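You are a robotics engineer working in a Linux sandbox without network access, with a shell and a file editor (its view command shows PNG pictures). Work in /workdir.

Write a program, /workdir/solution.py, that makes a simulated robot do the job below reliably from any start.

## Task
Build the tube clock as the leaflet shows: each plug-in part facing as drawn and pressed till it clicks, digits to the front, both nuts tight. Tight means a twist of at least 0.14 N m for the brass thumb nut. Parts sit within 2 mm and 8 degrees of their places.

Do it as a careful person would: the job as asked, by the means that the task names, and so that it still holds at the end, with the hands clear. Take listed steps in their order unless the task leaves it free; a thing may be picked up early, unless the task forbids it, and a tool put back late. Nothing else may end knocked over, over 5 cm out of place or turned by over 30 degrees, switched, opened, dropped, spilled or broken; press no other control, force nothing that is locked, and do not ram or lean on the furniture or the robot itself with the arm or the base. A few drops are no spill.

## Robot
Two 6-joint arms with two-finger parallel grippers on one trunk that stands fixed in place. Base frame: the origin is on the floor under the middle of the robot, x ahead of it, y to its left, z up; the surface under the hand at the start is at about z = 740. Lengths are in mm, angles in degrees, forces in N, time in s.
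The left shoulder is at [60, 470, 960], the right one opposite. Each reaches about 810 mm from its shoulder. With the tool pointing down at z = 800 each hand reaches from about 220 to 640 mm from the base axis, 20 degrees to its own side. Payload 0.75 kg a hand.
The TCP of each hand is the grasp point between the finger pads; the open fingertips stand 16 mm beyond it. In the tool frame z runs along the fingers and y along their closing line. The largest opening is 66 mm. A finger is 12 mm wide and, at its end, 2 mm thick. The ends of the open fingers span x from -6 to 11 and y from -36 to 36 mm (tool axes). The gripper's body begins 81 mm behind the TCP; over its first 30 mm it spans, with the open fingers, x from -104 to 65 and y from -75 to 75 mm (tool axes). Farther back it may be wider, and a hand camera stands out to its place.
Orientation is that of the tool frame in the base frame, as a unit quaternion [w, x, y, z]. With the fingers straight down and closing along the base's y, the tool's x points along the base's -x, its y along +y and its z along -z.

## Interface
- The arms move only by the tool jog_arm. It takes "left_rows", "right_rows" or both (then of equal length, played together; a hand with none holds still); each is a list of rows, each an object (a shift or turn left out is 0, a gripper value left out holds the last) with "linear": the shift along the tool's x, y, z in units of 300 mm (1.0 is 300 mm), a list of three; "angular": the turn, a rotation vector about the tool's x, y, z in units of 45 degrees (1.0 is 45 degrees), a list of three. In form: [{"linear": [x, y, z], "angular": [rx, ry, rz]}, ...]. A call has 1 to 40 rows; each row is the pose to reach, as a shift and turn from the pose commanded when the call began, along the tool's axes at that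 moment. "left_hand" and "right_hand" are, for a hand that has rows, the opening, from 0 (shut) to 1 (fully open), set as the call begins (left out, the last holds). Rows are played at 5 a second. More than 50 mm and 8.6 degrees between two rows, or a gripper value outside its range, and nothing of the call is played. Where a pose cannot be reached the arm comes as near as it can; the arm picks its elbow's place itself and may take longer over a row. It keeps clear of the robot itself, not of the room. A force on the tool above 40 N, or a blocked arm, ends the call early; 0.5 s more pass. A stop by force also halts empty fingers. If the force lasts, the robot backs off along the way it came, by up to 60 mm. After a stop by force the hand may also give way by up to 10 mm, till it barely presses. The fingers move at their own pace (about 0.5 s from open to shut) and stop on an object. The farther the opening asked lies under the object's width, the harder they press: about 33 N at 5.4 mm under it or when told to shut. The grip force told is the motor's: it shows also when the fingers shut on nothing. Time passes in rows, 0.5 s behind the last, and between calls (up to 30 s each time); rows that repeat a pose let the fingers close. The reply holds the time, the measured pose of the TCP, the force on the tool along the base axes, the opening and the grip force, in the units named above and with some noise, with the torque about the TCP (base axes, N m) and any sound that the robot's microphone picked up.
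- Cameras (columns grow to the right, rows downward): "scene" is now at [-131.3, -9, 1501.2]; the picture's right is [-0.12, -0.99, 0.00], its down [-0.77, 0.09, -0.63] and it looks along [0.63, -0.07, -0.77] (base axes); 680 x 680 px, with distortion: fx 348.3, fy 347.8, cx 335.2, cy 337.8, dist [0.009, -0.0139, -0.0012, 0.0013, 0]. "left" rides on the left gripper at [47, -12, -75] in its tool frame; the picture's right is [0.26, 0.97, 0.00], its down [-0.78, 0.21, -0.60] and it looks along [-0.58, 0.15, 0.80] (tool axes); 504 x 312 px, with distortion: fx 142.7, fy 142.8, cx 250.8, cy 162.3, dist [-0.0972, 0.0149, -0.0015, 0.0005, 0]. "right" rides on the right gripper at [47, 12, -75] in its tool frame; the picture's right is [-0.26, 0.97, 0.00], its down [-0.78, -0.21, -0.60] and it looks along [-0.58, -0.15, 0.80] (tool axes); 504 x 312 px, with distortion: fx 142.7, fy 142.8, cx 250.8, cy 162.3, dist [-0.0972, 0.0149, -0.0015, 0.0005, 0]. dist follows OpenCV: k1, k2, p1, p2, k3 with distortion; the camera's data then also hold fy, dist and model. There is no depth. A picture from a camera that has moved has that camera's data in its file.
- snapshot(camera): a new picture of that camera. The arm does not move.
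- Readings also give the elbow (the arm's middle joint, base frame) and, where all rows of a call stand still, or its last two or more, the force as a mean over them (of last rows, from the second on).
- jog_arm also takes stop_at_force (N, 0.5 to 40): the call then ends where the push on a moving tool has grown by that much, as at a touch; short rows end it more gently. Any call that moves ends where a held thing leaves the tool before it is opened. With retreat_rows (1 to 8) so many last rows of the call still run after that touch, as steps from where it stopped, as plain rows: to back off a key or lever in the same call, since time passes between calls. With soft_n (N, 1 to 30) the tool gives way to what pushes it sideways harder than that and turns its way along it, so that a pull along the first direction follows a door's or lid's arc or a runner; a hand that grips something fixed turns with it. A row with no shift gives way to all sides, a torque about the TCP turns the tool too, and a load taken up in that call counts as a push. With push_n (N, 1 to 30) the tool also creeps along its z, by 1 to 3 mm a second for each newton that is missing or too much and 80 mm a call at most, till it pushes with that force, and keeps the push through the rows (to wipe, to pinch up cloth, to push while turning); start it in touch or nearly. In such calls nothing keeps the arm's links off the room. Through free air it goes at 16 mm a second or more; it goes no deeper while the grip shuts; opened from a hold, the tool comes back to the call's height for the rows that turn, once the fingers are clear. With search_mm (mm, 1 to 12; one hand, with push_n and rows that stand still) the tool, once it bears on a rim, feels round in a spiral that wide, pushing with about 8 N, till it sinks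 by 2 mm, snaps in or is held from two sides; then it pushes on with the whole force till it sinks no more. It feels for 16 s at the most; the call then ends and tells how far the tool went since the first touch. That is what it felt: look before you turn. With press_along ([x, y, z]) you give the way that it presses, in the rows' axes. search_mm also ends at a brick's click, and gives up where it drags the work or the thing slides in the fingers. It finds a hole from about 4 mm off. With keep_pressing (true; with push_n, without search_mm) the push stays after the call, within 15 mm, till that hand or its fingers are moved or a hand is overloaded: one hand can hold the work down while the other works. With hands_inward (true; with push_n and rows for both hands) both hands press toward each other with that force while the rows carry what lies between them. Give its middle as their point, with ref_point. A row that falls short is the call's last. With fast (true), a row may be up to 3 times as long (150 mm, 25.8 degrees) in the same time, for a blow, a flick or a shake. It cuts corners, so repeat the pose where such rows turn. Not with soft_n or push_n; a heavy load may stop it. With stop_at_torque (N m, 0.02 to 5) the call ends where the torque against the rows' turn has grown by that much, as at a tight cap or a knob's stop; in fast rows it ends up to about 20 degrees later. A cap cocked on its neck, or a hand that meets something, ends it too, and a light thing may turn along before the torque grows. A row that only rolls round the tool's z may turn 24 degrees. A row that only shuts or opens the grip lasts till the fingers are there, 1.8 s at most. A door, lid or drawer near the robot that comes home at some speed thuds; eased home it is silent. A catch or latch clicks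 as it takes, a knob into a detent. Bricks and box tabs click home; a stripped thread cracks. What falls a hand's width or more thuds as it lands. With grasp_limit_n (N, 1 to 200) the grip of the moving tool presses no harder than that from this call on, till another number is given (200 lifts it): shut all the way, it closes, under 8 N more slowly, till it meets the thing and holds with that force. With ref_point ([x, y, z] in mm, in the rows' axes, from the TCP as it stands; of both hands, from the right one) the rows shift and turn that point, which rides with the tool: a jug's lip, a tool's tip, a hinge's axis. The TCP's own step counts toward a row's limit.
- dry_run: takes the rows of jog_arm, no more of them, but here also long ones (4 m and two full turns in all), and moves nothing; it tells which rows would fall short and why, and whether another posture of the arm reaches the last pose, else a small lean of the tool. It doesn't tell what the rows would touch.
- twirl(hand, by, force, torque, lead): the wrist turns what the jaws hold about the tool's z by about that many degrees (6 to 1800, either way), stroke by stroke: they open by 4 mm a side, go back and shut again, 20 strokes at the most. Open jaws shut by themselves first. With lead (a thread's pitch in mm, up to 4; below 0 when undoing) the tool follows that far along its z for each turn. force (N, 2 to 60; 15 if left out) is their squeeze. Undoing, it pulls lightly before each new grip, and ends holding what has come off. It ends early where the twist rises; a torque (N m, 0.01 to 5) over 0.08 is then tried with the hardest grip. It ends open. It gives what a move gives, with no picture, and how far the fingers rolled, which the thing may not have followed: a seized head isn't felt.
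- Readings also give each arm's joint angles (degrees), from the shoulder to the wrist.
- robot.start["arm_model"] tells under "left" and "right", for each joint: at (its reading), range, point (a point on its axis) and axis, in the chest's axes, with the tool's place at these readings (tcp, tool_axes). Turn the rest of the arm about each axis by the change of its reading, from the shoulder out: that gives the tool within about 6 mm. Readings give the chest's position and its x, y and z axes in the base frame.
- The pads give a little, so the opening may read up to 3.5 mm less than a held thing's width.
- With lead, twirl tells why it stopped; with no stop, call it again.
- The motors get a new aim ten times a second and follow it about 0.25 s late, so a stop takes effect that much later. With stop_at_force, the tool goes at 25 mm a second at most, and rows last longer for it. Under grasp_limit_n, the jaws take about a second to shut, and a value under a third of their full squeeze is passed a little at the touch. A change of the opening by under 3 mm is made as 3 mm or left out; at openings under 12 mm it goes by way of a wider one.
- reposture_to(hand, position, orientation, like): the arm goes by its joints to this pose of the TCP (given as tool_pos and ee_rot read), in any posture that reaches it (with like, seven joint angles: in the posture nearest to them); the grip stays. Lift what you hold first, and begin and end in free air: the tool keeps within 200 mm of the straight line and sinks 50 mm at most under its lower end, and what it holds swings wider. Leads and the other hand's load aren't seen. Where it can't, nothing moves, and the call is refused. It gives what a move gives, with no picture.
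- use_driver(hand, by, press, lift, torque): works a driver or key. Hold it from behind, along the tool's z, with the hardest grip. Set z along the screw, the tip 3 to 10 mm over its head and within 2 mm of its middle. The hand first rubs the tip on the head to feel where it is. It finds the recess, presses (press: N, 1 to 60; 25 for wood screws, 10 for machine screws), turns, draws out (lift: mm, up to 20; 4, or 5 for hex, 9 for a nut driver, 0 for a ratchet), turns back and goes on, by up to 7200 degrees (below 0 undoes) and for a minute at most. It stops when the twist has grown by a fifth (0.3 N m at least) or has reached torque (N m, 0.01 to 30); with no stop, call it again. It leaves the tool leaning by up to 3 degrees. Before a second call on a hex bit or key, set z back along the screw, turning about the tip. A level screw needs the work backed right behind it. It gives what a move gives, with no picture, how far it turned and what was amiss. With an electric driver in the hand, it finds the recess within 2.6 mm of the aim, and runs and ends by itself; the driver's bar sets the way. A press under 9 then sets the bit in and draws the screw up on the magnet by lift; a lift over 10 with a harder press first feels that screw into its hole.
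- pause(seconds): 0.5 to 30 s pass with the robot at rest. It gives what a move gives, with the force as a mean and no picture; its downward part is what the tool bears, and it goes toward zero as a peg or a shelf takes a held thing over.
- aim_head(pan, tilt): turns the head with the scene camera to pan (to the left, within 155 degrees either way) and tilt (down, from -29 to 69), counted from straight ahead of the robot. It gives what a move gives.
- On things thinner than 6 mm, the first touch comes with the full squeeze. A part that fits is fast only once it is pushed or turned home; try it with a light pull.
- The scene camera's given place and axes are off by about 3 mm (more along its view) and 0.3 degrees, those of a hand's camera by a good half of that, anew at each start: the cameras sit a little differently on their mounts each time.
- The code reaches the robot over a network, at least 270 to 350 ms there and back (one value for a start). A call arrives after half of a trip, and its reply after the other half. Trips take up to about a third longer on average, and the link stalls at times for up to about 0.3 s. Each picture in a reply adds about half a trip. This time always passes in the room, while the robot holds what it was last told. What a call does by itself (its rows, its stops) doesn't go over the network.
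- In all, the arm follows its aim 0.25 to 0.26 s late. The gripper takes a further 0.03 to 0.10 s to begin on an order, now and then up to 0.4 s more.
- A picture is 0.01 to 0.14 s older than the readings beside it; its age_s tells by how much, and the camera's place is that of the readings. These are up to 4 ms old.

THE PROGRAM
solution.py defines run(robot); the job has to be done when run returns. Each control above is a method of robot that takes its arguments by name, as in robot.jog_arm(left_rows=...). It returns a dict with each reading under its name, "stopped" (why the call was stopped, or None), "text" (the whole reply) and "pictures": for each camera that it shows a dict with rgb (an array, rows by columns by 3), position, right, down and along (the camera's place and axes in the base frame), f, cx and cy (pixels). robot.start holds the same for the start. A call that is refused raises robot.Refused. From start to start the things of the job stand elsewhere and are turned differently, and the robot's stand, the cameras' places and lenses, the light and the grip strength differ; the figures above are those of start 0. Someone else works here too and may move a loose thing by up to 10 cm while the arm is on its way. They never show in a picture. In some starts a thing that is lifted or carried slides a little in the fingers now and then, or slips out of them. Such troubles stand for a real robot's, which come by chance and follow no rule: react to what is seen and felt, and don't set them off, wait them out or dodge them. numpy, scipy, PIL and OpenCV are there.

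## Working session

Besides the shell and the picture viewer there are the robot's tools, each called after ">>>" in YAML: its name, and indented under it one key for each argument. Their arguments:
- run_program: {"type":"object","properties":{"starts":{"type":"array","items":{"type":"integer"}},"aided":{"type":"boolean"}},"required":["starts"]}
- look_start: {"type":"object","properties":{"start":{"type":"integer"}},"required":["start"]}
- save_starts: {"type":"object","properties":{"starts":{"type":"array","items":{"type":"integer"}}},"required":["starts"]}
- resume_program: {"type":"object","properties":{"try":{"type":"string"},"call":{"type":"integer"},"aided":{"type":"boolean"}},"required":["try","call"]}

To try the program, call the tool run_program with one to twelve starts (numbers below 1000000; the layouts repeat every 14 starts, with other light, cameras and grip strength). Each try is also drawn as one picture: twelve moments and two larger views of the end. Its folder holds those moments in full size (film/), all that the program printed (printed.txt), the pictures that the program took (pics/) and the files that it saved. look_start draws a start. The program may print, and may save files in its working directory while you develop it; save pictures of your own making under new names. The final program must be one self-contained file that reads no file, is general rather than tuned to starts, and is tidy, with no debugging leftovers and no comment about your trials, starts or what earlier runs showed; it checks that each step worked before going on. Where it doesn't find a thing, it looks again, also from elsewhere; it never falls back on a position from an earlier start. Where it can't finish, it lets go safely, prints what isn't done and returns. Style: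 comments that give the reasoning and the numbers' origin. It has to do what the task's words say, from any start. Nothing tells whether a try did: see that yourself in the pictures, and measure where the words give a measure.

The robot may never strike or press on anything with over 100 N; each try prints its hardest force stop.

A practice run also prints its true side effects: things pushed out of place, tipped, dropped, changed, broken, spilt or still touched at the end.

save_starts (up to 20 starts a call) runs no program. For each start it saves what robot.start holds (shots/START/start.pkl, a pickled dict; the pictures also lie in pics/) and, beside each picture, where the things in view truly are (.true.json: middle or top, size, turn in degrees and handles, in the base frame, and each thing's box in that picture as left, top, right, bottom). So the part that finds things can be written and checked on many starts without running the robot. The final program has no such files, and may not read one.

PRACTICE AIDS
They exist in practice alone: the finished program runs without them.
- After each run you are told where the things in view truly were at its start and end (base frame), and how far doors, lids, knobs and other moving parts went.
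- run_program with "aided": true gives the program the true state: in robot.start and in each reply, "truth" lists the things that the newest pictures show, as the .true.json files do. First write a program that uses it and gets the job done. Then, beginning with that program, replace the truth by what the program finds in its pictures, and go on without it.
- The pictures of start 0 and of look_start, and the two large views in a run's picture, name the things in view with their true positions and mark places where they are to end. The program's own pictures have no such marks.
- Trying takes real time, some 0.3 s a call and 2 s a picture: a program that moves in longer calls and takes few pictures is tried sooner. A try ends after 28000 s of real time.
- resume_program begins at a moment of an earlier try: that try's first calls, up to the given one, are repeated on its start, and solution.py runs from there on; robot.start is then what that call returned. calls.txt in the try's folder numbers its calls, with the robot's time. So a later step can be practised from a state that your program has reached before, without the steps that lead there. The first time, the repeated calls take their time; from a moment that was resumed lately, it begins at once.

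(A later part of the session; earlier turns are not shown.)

```bash
cd /workdir; cat src/40_look.py src/50_arm.py
```

```text
def finger_points(points, opening, sign):
    return (points + (0, opening / 2, 0)) * (1, sign, 1)


def finger_mask(lens, mount, opening):
    """The pixels of a hand's picture that its own fingers and body fill."""
    mask = np.zeros((lens.height, lens.width), np.uint8)
    steps = np.linspace(0, 1, 6, endpoint=False)[:, None]
    for piece in FINGER:
        for sign in (1, -1):
            points = carry(inv(mount), finger_points(piece, opening, sign))
            points[:, 2] = np.maximum(points[:, 2], 2)
            flat = (points[:, :2] / points[:, 2:]).astype(np.float32)
            hull = points[cv2.convexHull(flat, returnPoints=False)[:, 0]][:, None]
            rim = (hull * (1 - steps) + np.roll(hull, -1, 0) * steps).reshape(-1, 3)
            cv2.fillPoly(mask, [np.round(lens.pixels(rim) * 8).astype(np.int32)], 1, shift=3)
    mask[int(0.86 * lens.height):] = 1
    return grow(mask, 2)


def stencil(shot, solids, frame, soft):
    """The model as this picture would show it under even light: its window, its cover and its colours."""
    seen = inv(shot.camera) @ frame
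    left, top, right, bottom = window = shot.lens.window(carry(seen, corners_of(solids)), 5)
    if min(right - left, bottom - top) < 6:
        return window, np.zeros((1, 1), np.float32), None
    label, _, faces = draw(solids, seen, shot.lens, window)
    colours = np.vstack([np.zeros((1, 3), np.float32), nominal(faces)])[label].mean(0)
    return window, (label > 0).mean(0, dtype=np.float32), blur(colours, np.hypot(soft, shot.lens.blur))


def sums(image, window, reach, weights):
    """The sum of the picture times the weights, for each shift of the window by up to reach rows and columns."""
    rows, columns = np.broadcast_to(np.ceil(reach).astype(int), 2)
    left, top, right, bottom = np.add(window, (-columns, -rows, columns, rows))
    height, width = image.shape[:2]
    part = cv2.copyMakeBorder(image[max(top, 0):bottom, max(left, 0):right], max(-top, 0), max(bottom - height, 0),
                              max(-left, 0), max(right - width, 0), cv2.BORDER_CONSTANT)
    return cv2.matchTemplate(part, weights.astype(np.float32), cv2.TM_CCORR)


def best_shift(shot, frame, window, body, scores):
    """The best score, and the pose moved on its own level to where that was."""
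    row, column = np.subtract(np.unravel_index(scores.argmax(), scores.shape), np.floor_divide(scores.shape, 2))
    rows, columns = np.nonzero(body)
    middle = np.array([window[0] + columns.mean(), window[1] + rows.mean()])
    before, after = shot.on_level([middle, middle + (column, row)], frame[2, 3] + 8)
    return float(scores.max()), shifted(frame, after - before)


def slide(shot, solids, frame, reach, soft=1.0):
    """Finds a thing by the pattern within its outline, up to reach pixels from frame."""
    window, body, colours = stencil(shot, solids, frame, soft)
    if body.sum() < 8:
        return 0.0, frame
    drawn = colours + (1 - blur(body, np.hypot(soft, shot.lens.blur)))[..., None] * shot.usual_colour(window)
    drawn = (drawn - Match.spread(drawn, body, 4 + soft)) * body[..., None]
    image, energy = shot.detail(soft)
    scale = np.sqrt((sums(energy, window, reach, body) + 20 * body.sum()) * (drawn ** 2).sum() + 1e-6)
    return best_shift(shot, frame, window, body, sums(image, window, reach, drawn) / scale)


def spot(shot, solids, frame, reach, soft=0.6):
    """Finds a small thing by how it stands out from the table, up to reach pixels from frame.

    The score is the share of the contrast there that the model explains in its own colours.
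    """
    window, body, colours = stencil(shot, solids, frame, soft)
    if body.sum() < 4:
        return 0.0, frame
    body = blur(body, np.hypot(soft, shot.lens.blur))
    near = np.minimum(8 * blur(body, 2.0), 1)
    free, ground, contrast, products = shot.contrast(np.sqrt(body.sum()), soft)

    def total(image, weights):
        return sums(image, window, reach, weights)

    # With the picture as ground * (1 - body) + gain * colours, all terms of the squared error are sums.
    energy = total(products[0], near)
    bare = energy + 2 * total(products[1], body) + total(products[2], body ** 2)
    overlap = total(contrast, colours) + total(ground, colours * body[..., None])
    own = total(free, (colours ** 2).sum(-1)) + 1e-3
    light = total(ground, np.dstack([near / 3] * 3)) / (total(free, near) + 1e-3) / TABLE_GREY
    gain = np.clip(overlap / own, 0.7 * light, 1.4 * light)
    error = bare - 2 * gain * overlap + gain ** 2 * own
    return best_shift(shot, frame, window, body > 0.1, (energy - error) / (energy + 40 * near.sum()))


def from_above(shot, middle, span, grain):
    """A part of the table as a camera in the same place would show it looking straight down, grain mm to the pixel."""
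    eye, corner = shot.camera[:3, 3], middle[:2] + span
    size = np.ceil(2 * np.asarray(span) / grain).astype(int)
    lens = Lens({"rgb": np.empty(size), "f": (eye[2] - TABLE) / grain,
                 "cx": (corner[1] - eye[1]) / grain, "cy": (corner[0] - eye[0]) / grain})
    camera = pose(eye, np.array([-Y, -X, -Z]).T)
    at = shot.pixels(carry(camera, np.dstack([lens.flat, np.ones(size)]))).astype(np.float32)
    hidden = cv2.remap(shot.hidden.astype(np.uint8), at, None, cv2.INTER_NEAREST, borderValue=1) > 0
    return Shot(cv2.remap(blur(shot.image, 0.7), at, None, cv2.INTER_LINEAR), lens, camera, hidden)


def standing_out(shot, middle):
    """By how many grey levels each spot of a small part's size differs from the table round it."""
    size = 18 * shot.lens.focus[0] / norm(middle - shot.camera[:3, 3])
    return blur(np.linalg.norm(shot.contrast(size, 0.6)[2], axis=-1), size / 4)


def specks(shot, middle, span, fixtures=None):
    """Places on the table within span of middle where something small stands out, the plainest first.

    The parts stand out by 45 grey levels or more, and the table's grain by under 25.  fixtures is a picture of what
    stood out before and is no part.
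    """
    strength = standing_out(shot, middle)
    rows, columns = np.nonzero((strength == cv2.dilate(strength, np.ones((5, 5)))) & (strength > 26))
    places, strength = shot.on_level(np.c_[columns, rows], TABLE + 6), strength[rows, columns]
    good = (carry(inv(shot.camera), places)[:, 2] > 0) & (np.abs(places - middle)[:, :2] < span).all(1)
    if fixtures is not None:
        good &= map_coordinates(fixtures.image, fixtures.pixels(places).T[::-1], order=1) < 0.6 * strength
    return places[good][np.argsort(-strength[good])] - Z * 6


def distinct(found, kind, count):
    """The best few of a list of (score, pose) that are not the same find twice."""
    best = []
    for score, frame in sorted(found, key=first_of, reverse=True):
        if len(best) < count and all(apart(frame, other) > max(14, kind.size[-2])
                                     or (kind.large and frame[:2, 0] @ other[:2, 0] < 0) for _, other in best):
            best.append((score, frame))
    return best


def search_large(shot, kind, sketch, middle, span):
    """The likeliest poses of a large thing within span (x and y) of middle, at any turn, as (score, pose)."""
    above, found = from_above(shot, middle, np.add(span, 120), 3.5), []
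    # Tall things lean away from the camera, so the model is drawn anew for each 320 mm of the table's width.
    strips = int(span[1] / 160) + 1
    for y in middle[1] + span[1] * ((2 * np.arange(strips) + 1) / strips - 1):
        reach = np.array([span[0], span[1] / strips]) / 3.5
        found += [slide(above, sketch, level(middle[0], y, TABLE + kind.rest, yaw), reach) for yaw in kind.turns]
    return distinct(found, kind, 3)


def search_small(shot, kind, places):
    """The likeliest poses of a small thing within 10 mm of these places, at any turn, as (score, pose)."""
    return distinct([spot(shot, kind.solids, level(*place, yaw), 10 * shot.lens.focus[0] / norm(place - shot.camera[:3, 3]))
                     for place in places for yaw in kind.turns], kind, 6)


def merit(match, solids):
    """How well a small thing fits, on the mean with free colours and with its own; 0 where it is far too bright or dark."""
    plain = Match(match.shot, solids, match.frame, 1.2, stiff=1e5)
    if min(match.shown, plain.shown) < 0.3:
        return 0.0
    light = match.shot.usual_colour((0, 0, None, match.shot.lens.height * 2 // 3)).mean() / TABLE_GREY
    own = (plain.shares[..., 1:] @ nominal(plain.faces)).mean(-1).sum() / plain.body.sum()
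    # Sheen adds up to 70 grey levels, also to what is black.
    return (match.score + plain.score) / 2 if 0.3 < plain.gain / light < 1.6 + 70 / own else 0.0


def recognise(shot, kind, frame, span, turns, known=True):
    """The best (merit, pose) of a small thing seen from near by, within span of frame and about at one of these turns.

    Near-square parts fit fairly well a quarter turn round, so each quarter is tried in full.  Sheen can make a dark
    part stand out less than the hand's shadow does, so a known pose is also tried as it is and by its pattern.
    """
    scale, quarters = shot.lens.focus[0] / norm(frame[:3, 3] - shot.camera[:3, 3]), {}
    for yaw in turns:
        found = spot(shot, kind.solids, frame @ level(0, 0, 0, yaw), span * scale)
        quarters.setdefault(round(yaw / 90) % 4, []).append(found)
    starts = [max(quarter, key=first_of)[1] for quarter in quarters.values()]
    if known:
        patterns = [slide(shot, kind.solids, frame @ level(0, 0, 0, 90 * quarter), 8 * scale) for quarter in quarters]
        starts += [frame] + [found for _, found in sorted(patterns, key=first_of)[-2:]]
    matches = [fit(shot, kind.solids, start, (4, 4, *ON_TABLE, 0.01 if kind.round else 10), (2, 1, 0)) for start in starts]
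    return max(((merit(match, kind.solids), upright(match.frame, frame[2, 3])) for match in matches), key=first_of)


def same_place(before, after, inside):
    """Whether the pattern that a picture has in the inside pixels lies within a pixel of there in a later one."""
    rows, columns = np.nonzero(inside)
    if len(rows) < 10:
        return False
    left, top, right, bottom = window = columns.min(), rows.min(), columns.max() + 1, rows.max() + 1
    first, second = (blur(np.log(image + 25), 0.6) - blur(np.log(image + 25), 2.6) for image in (before, after))
    weights = inside[top:bottom, left:right]
    pattern = (first[top:bottom, left:right] - first[inside].mean(0)) * weights[..., None]
    scale = np.sqrt(sums((second ** 2).sum(-1), window, 3, weights) * (pattern ** 2).sum() + 1e-6)
    scores = cv2.resize(sums(second, window, 3, pattern) / scale, None, fx=9, fy=9, interpolation=cv2.INTER_CUBIC)
    shift = np.subtract(np.unravel_index(scores.argmax(), scores.shape), np.floor_divide(scores.shape, 2)) / 9
    return scores.max() > 0.3 and norm(shift) < 0.9


def stripe_angle(shot, frame):
    """How far round a mounted tube's foot its stripe lies from the front of frame; None where no stripe stands out.

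    The foot shows from 5 mm up, where its ring ends, to where the plate's edge hides it, 15.4 mm before its axis.
    """
    eye, plate = (inv(frame) @ shot.camera)[:3, 3], PLATE_SEAT - SEATED
    angles = wrap(heading_of(eye) + 90) / 2 + np.arange(-50, 50.1, 0.5)
    x, y = 8.9 * np.sin(np.radians(angles)), -8.9 * np.cos(np.radians(angles))
    top = plate + (eye[2] - plate) * (y + 15.4) / (eye[1] + 15.4)
    at = shot.pixels(carry(frame, [np.c_[x, y, (top + 5) / 2 + up] for up in (-0.5, 0, 0.5, 1)])).transpose(2, 0, 1)[::-1]
    if map_coordinates(shot.hidden, at, order=0).any():
        return None
    # The plate's gold has little blue in it.  The stripe is 17 degrees wide, so each place is compared with those
    # 18 degrees to either side.
    row = blur(map_coordinates(shot.image[..., 2], at).mean(0)[None], 6)[0]
    rise = row[36:-36] - (row[:-72] + row[72:]) / 2
    plain = rise[rise.argmax()] > 6 and row[36 + rise.argmax()] > max(row[rise.argmax()], row[72 + rise.argmax()]) + 3
    return float(angles[36 + rise.argmax()]) if plain else None


def find_mount(lens, grey, mount):
    """Shifts a camera's mount until the open fingers' straight edges fall where the picture shows them."""
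    grey, given = blur(grey, 0.7), mount
    for reach in (7, 4, 2.5):
        steps, rows, misses = np.arange(-reach, reach, 0.1), [np.eye(3) * 0.2], [0.2 * gap(given, mount)[:3]]
        for (tip, root), outside in FINGER_EDGES:
            for sign in (1, -1):
                points = finger_points(np.linspace(tip, root, 14), WIDEST, sign)
                at, *others = (lens.pixels(carry(inv(shifted(mount, by)), points)) for by in (0 * X, X, Y, Z))
                across = (at[-1] - at[0])[::-1] * (1, -1) / norm(at[-1] - at[0])
                across *= np.sign(across @ (np.multiply(outside, (sign, 1))))
                spots = at[:, None] + steps[:, None] * across
                beyond, before = (map_coordinates(grey, (spots + k * across).T[::-1]).T for k in (0.7, -0.7))
                rise = beyond - before
                found = (rise.max(1) > 8) & (rise.argmax(1) % (len(steps) - 1) > 0)
                if found.sum() > 5:
                    for half in np.array_split(np.flatnonzero(found), 2):
                        rows.append([[(other - at)[half].mean(0) @ across for other in others]])
                        misses.append([np.median(steps[rise.argmax(1)[half]])])
        mount = shifted(mount, np.linalg.lstsq(np.vstack(rows), np.concatenate(misses), rcond=None)[0])
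    return mount


# ----------------------------------------------------------------------------
# The arms.
# ----------------------------------------------------------------------------

# Link lengths as robot.start["arm_model"] gives them.
UPPER_ARM, FOREARM, HAND = np.array([59.55, 0.0, 300.0]), 300.0, 199.7
TOOL_DOWN = np.diag([-1.0, 1.0, -1.0])
WIDEST = 66.0
# The joints' ranges from the same model, less a few degrees; the wrist is kept bent, off its singular line.
LOWEST, HIGHEST = np.array([-120.0, -60, 14, -110, 6, -170]), np.array([120.0, 69, 150, 110, 122, 170])
# Friction: a joint stays put until its order leads by SLACK degrees, and then stops within SCATTER.
SLACK = np.array([0.11, 0.8, 0.32, 0.2, 0.12, 0.12])
SCATTER = np.array([0.06, 0.07, 0.11, 0.1, 0.14, 0.14])
# N m for each degree by which an order leads its joint, from force readings against a fixed stop.
STIFFNESS = np.array([1.6, 4.6, 4.0, 1.0, 2.1, 0.25])
SHOULDER, WRIST = np.eye(6)[[1, 5]]


def quaternion_axes(quaternion):
    w, x, y, z = quaternion
    return Rotation.from_quat([x, y, z, w]).as_matrix()


def heading_vector(heading):
    return turn(Z * heading)[:, 0]


def heading_of(vector):
    return float(np.degrees(np.arctan2(vector[1], vector[0])))


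def pointing(heading, lean=0.0, toward=None):
    """Tool axes with the camera on the near side as one looks along heading, and the fingers
    leaning from straight down toward that heading or another one."""
    way = heading_vector(heading if toward is None else toward)
    return turn(np.cross(way, Z) * lean) @ turn(Z * heading) @ TOOL_DOWN


def camera_pose(picture):
    left, _, right = np.linalg.svd(np.stack([picture["right"], picture["down"], picture["along"]], 1))
    return pose(picture["position"], left @ right)


class Kinematics:
    """An arm's six joints, counted about the base's z or y when all stand at 0."""

    def __init__(self, shoulder):
        self.shoulder = np.asarray(shoulder, float)

    def chain(self, joints):
        """The tool's pose and its Jacobian (mm and degrees for a degree)."""
        axes, place, lines = np.eye(3), self.shoulder, []
        for angle, axis, link in zip(joints, (Z, Y, Y, Z, Y, Z), (0 * Z, UPPER_ARM, FOREARM * Z, 0 * Z, 0 * Z, HAND * Z)):
            lines.append((axes @ axis, place))
            axes = axes @ turn(axis * angle)
            place = place + axes @ link
        directions, points = np.array(lines).transpose(1, 0, 2)
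        return pose(place, axes), np.c_[np.radians(np.cross(directions, place - points)), directions].T

    def forward(self, joints):
        return self.chain(joints)[0]

    def inverse(self, tool):
        """The joints for a pose with the elbow up and the wrist bent down, or None beyond reach."""
        wrist = tool[:3, 3] - HAND * tool[:3, 2] - self.shoulder
        out, far, upper = np.hypot(*wrist[:2]), norm(wrist), norm(UPPER_ARM)
        cosine = (upper ** 2 + far ** 2 - FOREARM ** 2) / (2 * upper * far)
        if abs(cosine) >= 1:
            return None
        waist = np.degrees(np.arctan2(wrist[1], wrist[0]))
        first = np.arctan2(out, wrist[2]) - np.arccos(cosine)
        second = np.degrees(np.arctan2(out - upper * np.sin(first), wrist[2] - upper * np.cos(first)))
        shoulder = np.degrees(first - np.arctan2(UPPER_ARM[0], UPPER_ARM[2]))
        rest = (turn(Z * waist) @ turn(Y * second)).T @ tool[:3, :3]
        roll, bend, spin = np.degrees([np.arctan2(rest[1, 2], rest[0, 2]), np.arccos(np.clip(rest[2, 2], -1, 1)),
                                       np.arctan2(rest[2, 1], -rest[2, 0])])
        return np.array([waist, shoulder, second - shoulder, roll, bend, spin])


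class Arm(Kinematics):
    """An arm with its camera.  Poses are those of the real fingers, not the ones that the motors tell."""

    def __init__(self, link, side):
        start = link.robot.start
        super().__init__(np.add(start["chest position"], start["arm_model"][side]["point"][1]))
        self.link, self.side = link, side
        self.signs = np.ones(6) if side == "right" else np.array([-1.0, 1, 1, -1, 1, -1])
        self.offsets, self.stand, self.bend = np.zeros(6), np.zeros(3), np.eye(4)
        self.read(start)
        self.order = self.joints.copy()
        self.sag, self.slack = np.zeros(6), SLACK.copy()
        self.unsure = np.array([np.diag([0.3, 0.2 * slack]) ** 2 for slack in SLACK])
        self.lens = Lens(start["pictures"][side])
        self.told_mount = inv(self.forward(self.joints)) @ camera_pose(start["pictures"][side])
        self.mount = self.told_mount.copy()
        self.brightest = np.zeros((self.lens.height, self.lens.width), np.float32)
        self.views, self.parked = [], False
        # What the hand holds and by which grip, its pose in the tool's frame and the picture that told so,
        # whether it has met anything since, and whether the robot has told of its loss.
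        self.held = self.grasp = self.hold = self.glimpse = None
        self.pushed = self.emptied = False
        link.arms.append(self)

    def read(self, reply):
        """The joint readings are rounded to 0.1 degrees, a millimetre at the tool; the pose sharpens them."""
        joints = np.delete(reply[self.side + "_joint angles"], 2) * self.signs
        told = pose(reply[self.side + "_tool_pos"], quaternion_axes(reply[self.side + "_ee_rot"]))
        tool, jacobian = self.chain(joints)
        weights = 1 / np.array([0.1, 0.1, 0.1, 0.05, 0.05, 0.05])
        rows = np.vstack([jacobian * weights[:, None], np.eye(6) / 0.04])
        self.joints = joints + np.linalg.lstsq(rows, np.r_[gap(told, tool) * weights, np.zeros(6)], rcond=None)[0]
        self.force = np.array(reply[self.side + "_wrist_force"], float)
        self.torque = np.array(reply[self.side + "_torque"], float)
        self.opening = float(reply[self.side + "_opening"])

    def tool_at(self, joints):
        return shifted(self.forward(joints + self.offsets), self.stand) @ self.bend

    @property
    def tool(self):
        return self.tool_at(self.joints)

    def solve(self, tool):
        joints = self.inverse(shifted(tool, -self.stand) @ inv(self.bend))
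        return None if joints is None else joints - self.offsets

    def joints_for(self, tool):
        joints = self.solve(tool)
        if joints is None:
            raise Trouble(f"a pose is beyond the {self.side} arm's reach")
        return joints

    def leeway(self, tool):
        """By how many degrees the joints stay inside their ranges at this pose; below 0 it is out of reach."""
        joints = self.solve(tool)
        return -90.0 if joints is None else float(np.minimum(joints - LOWEST, HIGHEST - joints).min())

    def outward(self, point):
        return heading_of(point - self.shoulder)

    def play(self, orders, **options):
        """Sends a list of joint orders as rows.  Gives the last reply."""
        steps, last, self.parked = [], self.order, False
        for order in orders:
            step = gap(self.forward(order), self.forward(last))
            count = int(max(norm(step[:3]) / 44, norm(step[3:]) / 7.8)) + 1
            steps += [last + (order - last) * (k + 1) / count for k in range(count)]
            last = order
        for first in range(0, len(steps), 40):
            part, back = steps[first:first + 40], inv(self.forward(self.order))
            moves = [back @ self.forward(order) for order in part]
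            rows = [{"linear": (move[:3, 3] / 300).tolist(), "angular": (turn_of(move) / 45).tolist()} for move in moves]
            reply = self.link.call("jog_arm", **{self.side + "_rows": rows}, **options)
            self.order = part[-1]
            # After a stop the robot takes the measured pose as its order.
            if reply["stopped"] or "out of reach" in reply["text"]:
                self.order = self.joints.copy()
                self.emptied = self.emptied or "left the tool" in str(reply["stopped"])
                reply["short"] = True
                break
        return reply

    def follow(self, path, hold=2, free=True, **options):
        """Takes the joints along a path, each led by its slack, and then eases them.

        Only a move through free air tells anything about sag and slack.
        """
        orders, last, way = [], self.joints, np.zeros(6)
        start = self.joints
        for joints in path:
            moving = np.abs(joints - last) > SCATTER / 2
            way = np.where(moving, np.sign(joints - last), way)
            last = np.where(moving, joints, last)
            orders.append(joints + self.sag + way * self.slack)
        reply = self.play(orders + orders[-1:] * hold + [path[-1] + self.sag], **options)
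        if "force on the tool" in str(reply["stopped"]):
            raise Trouble(f"the {self.side} hand has met something")
        if free and "short" not in reply:
            self.learn(path[-1] - self.joints, way, np.abs(path[-1] - start).max())
        return reply

    def learn(self, short, way, travel):
        """A Kalman step for each joint's sag and slack, from how far it fell short."""
        for k in range(6):
            self.unsure[k] += np.diag([0.015 + 0.01 * min(travel, 30), 0.001 * min(travel, 30)]) ** 2
            if way[k]:
                effect = np.array([1.0, way[k]])
                gain = self.unsure[k] @ effect / (effect @ self.unsure[k] @ effect + SCATTER[k] ** 2)
                self.sag[k] += gain[0] * short[k]
                self.slack[k] = np.clip(self.slack[k] + gain[1] * short[k], SLACK[k] / 2, SLACK[k] * 2)
                self.unsure[k] -= np.outer(gain, effect @ self.unsure[k])

    def line(self, target, pace=30.0, first=None):
        """Joint positions along the straight way to a pose."""
        first = self.joints if first is None else first
        start, goal = self.tool_at(first), self.joints_for(target)
        spin = goal[5] - first[5]
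        step = gap(target @ pose(axes=turn(-Z * spin)), start)
        count = int(max(norm(step[:3]) / pace, norm(step[3:]) / 5, abs(spin) / 6.5)) + 1
        path = []
        for k in range(1, count):
            joints = self.solve(nudged(start, step * k / count) @ pose(axes=turn(Z * spin * k / count)))
            even = first + (goal - first) * k / count
            if joints is None or (np.minimum(joints - LOWEST, HIGHEST - joints)[:5] < 0).any():
                joints = even
            joints[5] = even[5] + wrap(joints[5] - even[5])
            path.append(joints)
        return path + [goal]

    def move(self, *targets, pace=30.0, **options):
        path = [self.joints]
        for target in targets:
            path += self.line(target, pace, path[-1])
        return self.follow(path[1:], **options)

    def settle(self, target, within=0.6, tries=4, height=0.5):
        """Moves to a pose again and again until the readings have the fingers there; height is that error's weight."""
        for _ in range(tries):
            miss = gap(target, self.tool)
            if norm(miss[:3] * (1, 1, height)) < within and norm(miss[3:]) < 0.7:
                break
            self.move(target, pace=12)

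    def lead(self, force, torque=(0, 0, 0)):
        """By how much the orders must lead the joints for the tool to exert this force and torque."""
        jacobian = self.chain(self.joints)[1]
        return (np.degrees(force) @ jacobian[:3] / 1000 + np.asarray(torque) @ jacobian[3:]) / STIFFNESS

    def press(self, force, at=(0, 0, 0), rows=6, **options):
        """Builds up a force at a point of the tool.  A plain order to go down would push sideways too, half as hard."""
        lead = self.lead(force, np.cross(self.tool[:3, :3] @ at, force) / 1000)
        lead += np.clip(lead, -self.slack, self.slack) * 0.7
        start, end = self.order, self.joints + self.sag + lead
        ramp = [start + (end - start) * (k + 1) / rows for k in range(rows)]
        return self.play(ramp + [end] * 3, **options)

    def dipped(self, joints, by):
        """The joints with the tool let down so far by the shoulder alone."""
        return joints + SHOULDER * by / -self.chain(joints)[1][2, 1]

    def dip(self, by):
        """Lets the tool down with only one joint moving, which strays half as far as a straight move does."""
        end = self.order + SHOULDER * (self.dipped(self.joints, by) + self.sag + self.slack - self.order)
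        return self.play([self.order + (end - self.order) * share for share in (0.5, 0.7, 0.85, 1, 1, 1)])

    def ease(self):
        """Takes all push off the tool, so that it does not spring aside when it comes free."""
        rest = self.joints + self.sag
        return self.play([(self.order + rest) / 2] + [rest] * 3)

    def grip(self, opening, **options):
        return self.play([self.order] * 3, **{self.side + "_hand": opening / WIDEST}, **options)

    def look(self):
        picture = self.link.call("snapshot", camera=self.side)["pictures"][self.side]
        if self.opening > WIDEST - 0.5:
            self.brightest = np.maximum(self.brightest, picture["rgb"].mean(2, dtype=np.float32))
        return Shot(picture["rgb"], self.lens, self.tool @ self.mount, finger_mask(self.lens, self.mount, self.opening))


class Link:
    """The way to the robot.  latched tells whether the last sound was a part clicking home, not one coming free."""

    def __init__(self, robot):
        self.robot, self.arms, self.latched = robot, [], False

    def call(self, name, **arguments):
        reply = getattr(self.robot, name)(**arguments)
        heard = str(reply.get("heard"))
        if "snap" in heard or "pop" in heard:
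            self.latched = heard.rfind("snap") > heard.rfind("pop")
        if "left_tool_pos" in reply:
            for arm in self.arms:
                arm.read(reply)
        return reply
```

```bash
cd /workdir; cat src/55_room.py src/60_calib.py src/70_bench.py
```

```text
# ----------------------------------------------------------------------------
# Keeping clear.  The hand is a cloud of points and each thing an upright box.
# ----------------------------------------------------------------------------


def box_points(low, high, spacing):
    """Points on the faces of a box."""
    lines = [np.linspace(a, b, int((b - a) / spacing) + 2) for a, b in zip(low, high)]
    grid = np.stack(np.meshgrid(*lines), -1).reshape(-1, 3)
    return grid[((grid == low) | (grid == high)).any(1)]


# The body as the robot's description gives it, drawn on to the wrist, and the camera's housing.
BODY_POINTS = np.vstack([box_points((-104, -75, -111), (65, 75, -81), 20), box_points((-50, -50, -230), (65, 50, -111), 30),
                         [(x, y, z) for x, z in ((31, -88), (47, -75), (63, -62), (77, -81)) for y in (-35, -12, 12, 35)]])
# One finger, from its 2 mm end back to the slide: the corners of its section at each depth.
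FINGER_POINTS = np.array([(x, y, z) for z in (16, 12, 8, 3, -3, -10, -20, -32, -45, -60)
                          for x in np.linspace(-2 - 0.36 * (16 - z), 10 + 0.2 * (16 - z), 4)
                          for y in (0.1 * (16 - z), 2.5 + 0.44 * (16 - z))])


def hand_points(opening):
    return np.vstack([finger_points(FINGER_POINTS, opening, 1), finger_points(FINGER_POINTS, opening, -1), BODY_POINTS])


def room_around(points, boxes):
    """The least distance from points to boxes, each the pose of its foot and a size as in Kind."""
    least = np.inf
    for frame, size in boxes:
        at = np.abs(carry(inv(frame), points) - Z * size[-1] / 2)
        out = at - (*size[:2], size[2] / 2) if len(size) == 3 else np.c_[np.hypot(*at.T[:2]) - size[0], at[:, 2] - size[1] / 2]
        least = min(least, (np.linalg.norm(np.maximum(out, 0), axis=1) + np.minimum(out.max(1), 0)).min())
    return float(least)


def room_ahead(points):
    """How far points are from the leaflets, which stand along the mats' far edge and lean back by some 20 degrees."""
    return float((690 + 0.35 * (points[:, 2] - TABLE) - points[:, 0]).min())


def raised(arm, tool, by):
    """The pose so much higher, drawn in toward the shoulder as far as the arm's reach asks."""
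    for back in range(0, 200, 5):
        higher = shifted(tool, Z * by - heading_vector(arm.outward(tool[:3, 3])) * back)
        if arm.leeway(higher) > 0:
            return higher
    return tool


def travel(arm, target, boxes, load=None, margin=22.0):
    """Takes the hand to a pose by the lowest way that keeps it and its load (points in the tool's frame) clear.

    The margin is twice what the soft joints sag on a long move.
    """
    points = hand_points(arm.opening) if load is None else np.vstack([hand_points(arm.opening), load])

    def room(tool):
        cloud = carry(tool, points)
        return min(room_around(cloud, boxes), cloud[:, 2].min() - TABLE)

    start, best = arm.tool, None
    lower = min(start[2, 3], target[2, 3])
    for rise in range(0, 281, 20):
        ends = [raised(arm, tool, max(lower + rise - tool[2, 3], 0)) for tool in (start, target)]
        least = min(room(arm.tool_at(joints)) for joints in [arm.solve(ends[0])] + arm.line(ends[1], 20, arm.solve(ends[0]))
                    if joints is not None)
        if best is None or least > best[0] + 1:
            best = least, ends
        if least > margin:
            break
    over_start, over_target = best[1]
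    if norm(gap(over_start, start)) > 1:
        reply = arm.move(over_start, over_target)
    else:
        reply = arm.move(over_target)
    if norm(gap(over_target, target)) > 1 and not reply["stopped"]:
        reply = arm.move(target, pace=20)
    return reply


def view_pose(arm, point, distance, spin=0.0, lean=0.0, toward=0.0):
    """A tool pose that has the point in the free upper half of the hand's picture.

    spin and toward count from the line that leads out from the shoulder.  The tool leans out
    farther where the arm would not reach otherwise.
    """
    out = arm.outward(point)
    sight = np.array([-0.12, -np.sign(arm.mount[1, 3]) * 0.08, 1.0])
    for more in range(0, 60, 4):
        axes = turn(np.cross(heading_vector(out), Z) * more) @ pointing(out + spin, lean, out + toward)
        tool = pose(point - axes @ (sight * distance + arm.mount[:3, 3]), axes)
        if arm.leeway(tool) > 2:
            return tool
    return None


def calibrate(arms, anchors):
    """Finds the joints' zero errors from views of the base, which stands flat on the table.

    Each view is (joints, the base as the camera saw it, its information matrix, the number of the
    place where the base stood).  anchors holds a guess (x, y, yaw) for each place; better ones come back.
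    """
    arms = [arm for arm in arms if arm.views]
    count = 14 * len(arms)
    # The robot's description allows for some degrees at the joints, and 6 mm or so in the head camera's guess.
    doubts = np.r_[np.tile([1.5, 1.5, 1.5, 3, 3, 3, 1, 1, 1, 0.2, 0.2, 0.2, 4, 4], len(arms)), np.tile([6, 6, 1], len(anchors))]
    guess = np.r_[np.zeros(count), np.ravel(anchors)]
    floor = np.diag([0.4, 0.4, 0.4, 0.3, 0.3, 0.1]) ** 2
    views = [(arm, joints, seen, np.linalg.inv(np.linalg.cholesky(4 * np.linalg.inv(sure) + floor)), place)
             for arm in arms for joints, seen, sure, place in arm.views]

    def misses(scaled):
        values = guess + scaled * doubts
        for arm, own in zip(arms, values[:count].reshape(-1, 14)):
            arm.offsets, arm.bend, arm.stand = own[:6], pose(own[6:9], turn(own[9:12])), np.r_[own[12:], 0]
        stood = [level(x, y, TABLE, yaw) for x, y, yaw in values[count:].reshape(-1, 3)]
        return np.concatenate([white @ gap(arm.tool_at(joints) @ arm.mount @ seen, stood[place])
                               for arm, joints, seen, white, place in views] + [scaled])

    scaled = least_squares(misses, np.zeros(len(guess)), loss="soft_l1", f_scale=2, max_nfev=15).x
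    misses(scaled)
    return (guess + scaled * doubts)[count:].reshape(-1, 3)


def find_blur(shot, solids, frame):
    """Cameras differ in sharpness; this keeps the blur with which the drawing fits best."""
    scores = {}
    for shot.lens.blur in (0.45, 0.55, 0.65, 0.8, 1.0, 1.25):
        match = Match(shot, solids, frame)
        scores[shot.lens.blur] = ((match.image - match.drawn) ** 2 * match.weight[..., None]).sum() / match.weight.sum()
    shot.lens.blur = min(scores, key=scores.get)


# ----------------------------------------------------------------------------
# What is known of the bench.
# ----------------------------------------------------------------------------

# The part of the table that the arms reach, as its middle and its half sizes.
BENCH, BENCH_SPAN = np.array([515.0, -50.0, TABLE]), np.array([275.0, 470.0])
# Small parts lie on the wooden table, which ends some 400 mm to the left; the dark gap there would pass for one.
SMALL_BENCH, SMALL_SPAN = np.array([515.0, -135.0, TABLE]), np.array([275.0, 435.0])
# With the fingers leaning by 45 degrees a hand reaches the table this far from its shoulder.
FARTHEST = 740.0
# The deck that the arms stand on, as a box: the cameras show its front edge at x = 174, 98 mm above the table.
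DECK = level(-126, 0, TABLE), (300, 620, 98)


class Thing:
    """A part; frame is the pose of its foot, on the base once it is mounted and else in the room."""

    def __init__(self, kind, frame, racked=False):
        self.kind, self.frame, self.racked = kind, frame, racked
        # Whether a hand's camera has made sure of it or has missed it, and how often a hand has failed to take it.
        self.seen, self.doubted, self.fumbles = False, False, 0
        # A nut is snug once it is down and done once it is tight; a tube is done once it is seen to face the front.
        self.snug, self.done, self.tries = False, False, 0

    @property
    def perched(self):
        """Whether it lies loose on the base, whose board is higher than anything else that parts rest on."""
        return self.frame[2, 3] > TABLE + BOARD - 1

    @property
    def on_table(self):
        return self.frame[2, 3] < TABLE + 6 and not self.racked

    def cloud(self):
        size = self.kind.size
        return box_points((-size[0], -size[-2], 0), (size[0], size[-2], size[-1]), 15)


class Bench:
    def __init__(self, link):
        self.link, self.lens = link, Lens(link.robot.start["pictures"]["scene"])
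        self.lens.blur, self.amiss = 0.6, np.zeros(3)
        self.base = self.rack = self.rest = None
        self.loose, self.mounted = [], []
        # All specks in the last survey, and what stood out beside the parts before any was touched.
        self.clutter, self.fixtures = np.zeros((0, 3)), None
        # Where a part was sought in vain, and where each kind of part was last lost.
        self.failures, self.lost = [], {}
        # Whether a hand has missed the base or the rack since the head last looked.
        self.stale = False

    def wanted(self, name):
        """The places on the base that still lack this kind of part."""
        return [level(*place) for place in dict(STEPS)[name]
                if not any(thing.kind.name == name and apart(thing.frame, pose(place)) < 5 for thing in self.mounted)]

    def of_kind(self, name):
        return [thing for thing in self.loose if thing.kind.part == name]

    def racked(self):
        return [thing for thing in self.loose if thing.racked]

    def clock(self):
        """The model of the base with what is on it."""
        return BASE + [solid.moved(*thing.frame[:3, 3]) for thing in self.mounted for solid in thing.kind.solids]

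    def stock(self):
        """The model of the rack with the tubes that are left in it."""
        return RACK + [solid.moved(*(inv(self.rack) @ tube.frame)[:3, 3]) for tube in self.racked() for solid in TUBE_SKETCH]

    def boxes(self, but=None):
        """All that the hands must keep clear of."""
        boxes = [DECK] + [(thing.frame, thing.kind.size) for thing in self.loose if thing is not but]
        if self.base is not None and (but is None or but.kind.name != "base"):
            boxes += [(self.base, KINDS["base"].size)] + [(self.base @ level(x, RING_Y, 0), (12, RING_TOP)) for x in RINGS]
            boxes += [(self.base @ level(side * STUD_X, STUD_Y, 0), (2.5, STUD)) for side in (1, -1)]
            boxes += [(self.base @ thing.frame, thing.kind.size) for thing in self.mounted if thing is not but]
        if self.rest is not None and (but is None or but.kind.name != "plate"):
            boxes.append((self.rest, (85, 30, 12)))
        return boxes + ([] if self.rack is None else [(self.rack, KINDS["rack"].size)])

    def picture(self):
        """A picture by the head camera, without the hands."""
        picture = self.link.call("snapshot", camera="scene")["pictures"]["scene"]
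        shot = Shot(picture["rgb"], self.lens, shifted(camera_pose(picture), self.amiss))
        hands = np.zeros(shot.hidden.shape, np.uint8)
        for arm in self.link.arms:
            cv2.fillPoly(hands, [cv2.convexHull(shot.pixels(carry(arm.tool, hand_points(WIDEST))).astype(np.int32))], 1)
        return shot.without(grow(hands, 6))

    def mend(self, by):
        """Corrects all that the head camera has told by a shift that the hands have found."""
        self.amiss, self.clutter = self.amiss + by, self.clutter + by
        for thing in self.loose:
            thing.frame = shifted(thing.frame, by)
        if self.fixtures is not None:
            self.fixtures.camera = shifted(self.fixtures.camera, by)
        self.rack, self.rest = (None if frame is None else shifted(frame, by) for frame in (self.rack, self.rest))

    def find_large(self, shot, kind, solids, sketch=None):
        """The pose at which a large thing fits a picture best, if it fits well."""
        best = 0.3, None
        for score, frame in search_large(shot, kind, sketch or kind.sketch, BENCH, BENCH_SPAN):
            match = fit(shot, solids, frame, (20, 20, *ON_TABLE, 10), (2, 1, 0), judged=0)
            if score * match.score > best[0] and match.shown > 0.5:
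                best = score * match.score, upright(match.frame, frame[2, 3])
        return best[1]

    def find_again(self, shot, kind, solids, frame):
        """Looks where a large thing stood before it looks everywhere."""
        if frame is not None:
            match = fit(shot, solids, upright(frame, TABLE), (10, 10, *ON_TABLE, 5), (2, 1, 0), judged=0)
            if match.score > 0.55:
                return upright(match.frame, TABLE)
        return self.find_large(shot, kind, solids, None if solids is kind.solids else solids)

    def move_base(self, base):
        """What lies loose on the base goes with it."""
        for thing in self.loose:
            if thing.perched:
                thing.frame = base @ inv(self.base) @ thing.frame
        self.base = base

    def move_rack(self, rack):
        """The rack looks the same half a turn round; its tubes go with it the shorter way."""
        if rack[:2, 0] @ self.rack[:2, 0] < 0:
            rack = rack @ level(0, 0, 0, 180)
        for tube in self.racked():
            tube.frame = rack @ inv(self.rack) @ tube.frame
        self.rack = rack

    def find_base(self, shot):
        base = self.find_again(shot, KINDS["base"], self.clock() if self.mounted else BASE, self.base)
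        if base is not None:
            self.move_base(base)
        return base is not None

    def find_rack(self, shot):
        if self.rack is None:
            rack = self.rack = self.find_large(shot, KINDS["rack"], FULL_RACK)
            if rack is not None:
                self.loose += [Thing(KINDS["tube"], rack @ level(x, y, RACK_FLOOR), True) for x, y in HOLES]
        else:
            rack = self.find_again(shot, KINDS["rack"], self.stock(), self.rack)
            if rack is not None:
                self.move_rack(rack)
        return rack is not None

    def find_plate(self, shot):
        plate = self.find_large(shot, KINDS["plate"], RESTING_PLATE)
        if plate is not None:
            self.loose.append(Thing(KINDS["plate"], plate))
            if self.rest is None:
                self.rest = upright(plate, TABLE)

    def find_small(self, shot, middle, span):
        """Hands the specks out to the kinds of part still missing, the best fits first.

        Most parts score over 0.7, but a neighbour or a dark mat can bring that down to what other kits' parts get.
        So the plain finds are taken out of the picture before the doubtful ones are sought.
        """
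        for least in (0.7, -np.inf):
            shot, offers = self.bare(shot), []
            places, new_places = ([place for place in specks(shot, middle, span, fixtures)
                                   if min(norm((place - arm.shoulder)[:2]) for arm in self.link.arms) < FARTHEST][:45]
                                  for fixtures in (None, self.fixtures))
            for name in filter(self.missing, LIES):
                found = [] if name == "tube" else [entry for entry in search_small(shot, KINDS[name], places) if entry[0] > 0.4]
                if name in self.lost:
                    # A fallen part may look like anything from afar; the nearer and plainer specks are the likelier.
                    found += [(0.65 - norm(place - self.lost[name]) / 1500 - 0.01 * rank, pose(place))
                              for rank, place in enumerate(new_places)]
                things = [(score, Thing(KINDS[name], frame)) for score, frame in found]
                offers += [(score - 0.2 * self.misses(thing), thing) for score, thing in things]
            for score, thing in sorted(offers, key=first_of, reverse=True):
                if (score > least and self.missing(thing.kind.name) and self.misses(thing) < 3
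                        and room_around(carry(thing.frame, [5 * Z]), self.boxes()) > 4):
                    self.loose.append(thing)

    def misses(self, thing):
        return sum(name == thing.kind.part and apart(frame, thing.frame) < 14 for name, frame in self.failures)

    def put_by(self, thing):
        """Notes that a part was not found at its place.  It may be there all the same, and lie askew."""
        thing.doubted = True
        self.failures.append((thing.kind.part, thing.frame))
        # A single miss of what only the head has seen is likelier to be a mix-up than a fall.
        if thing.seen or self.misses(thing) > 1:
            self.lost.setdefault(thing.kind.part, thing.frame[:3, 3])
        if thing.perched and self.misses(thing) >= 3:
            self.loose.remove(thing)

    def fumble(self, thing):
        """Notes that a part was not got hold of.  It may have toppled, and at every third time it is doubted."""
        thing.fumbles += 1
        self.lost.setdefault(thing.kind.part, thing.frame[:3, 3])
        if thing.fumbles % 3 == 0:
            self.put_by(thing)

    def missing(self, name):
        return len(self.of_kind(name)) < len(self.wanted(name))

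    def bare(self, shot):
        """A picture without the things that have been found."""
        shot = shot.without(shot.cover(self.clock(), self.base, 1))
        if self.rack is not None:
            shot = shot.without(shot.cover(self.stock(), self.rack, 1))
        for thing in self.loose:
            if thing.kind.name == "plate":
                shot = shot.without(shot.cover([Solid((0, 0, 108, 29), -12, 3, "gold")], thing.frame, 1))
            elif not thing.racked:
                shot = shot.without(shot.cover(thing.kind.solids, thing.frame, 2))
        return shot

    @staticmethod
    def stays(thing, shot):
        """Whether a part is still taken to be where it was.  One that is keeps its name, whatever else has turned up."""
        if thing.racked or thing.perched or (thing.seen and not thing.doubted):
            return True
        return not (thing.doubted or thing.kind.large) and spot(shot, thing.kind.solids, thing.frame, 1)[0] > 0.55

    def survey(self, shot):
        """Takes stock anew in a picture of the whole bench, whose base has been found."""
        self.stale, self.loose = False, [thing for thing in self.loose if self.stays(thing, shot)]
        self.find_rack(shot.without(shot.cover(self.clock(), self.base, 1)))
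        if self.missing("plate"):
            self.find_plate(self.bare(shot))
        self.find_small(shot, SMALL_BENCH, SMALL_SPAN)
        self.clutter = specks(self.bare(shot), BENCH, BENCH_SPAN)[:45]
        if self.fixtures is None and not (self.lost or self.mounted) and not any(map(self.missing, LIES)):
            # What the parked hands hide counts as fixtures too.
            strength = np.maximum(standing_out(self.bare(shot), BENCH), np.float32(255) * shot.hidden)
            self.fixtures = Shot(cv2.dilate(strength, np.ones((3, 3))), shot.lens, shot.camera)
```

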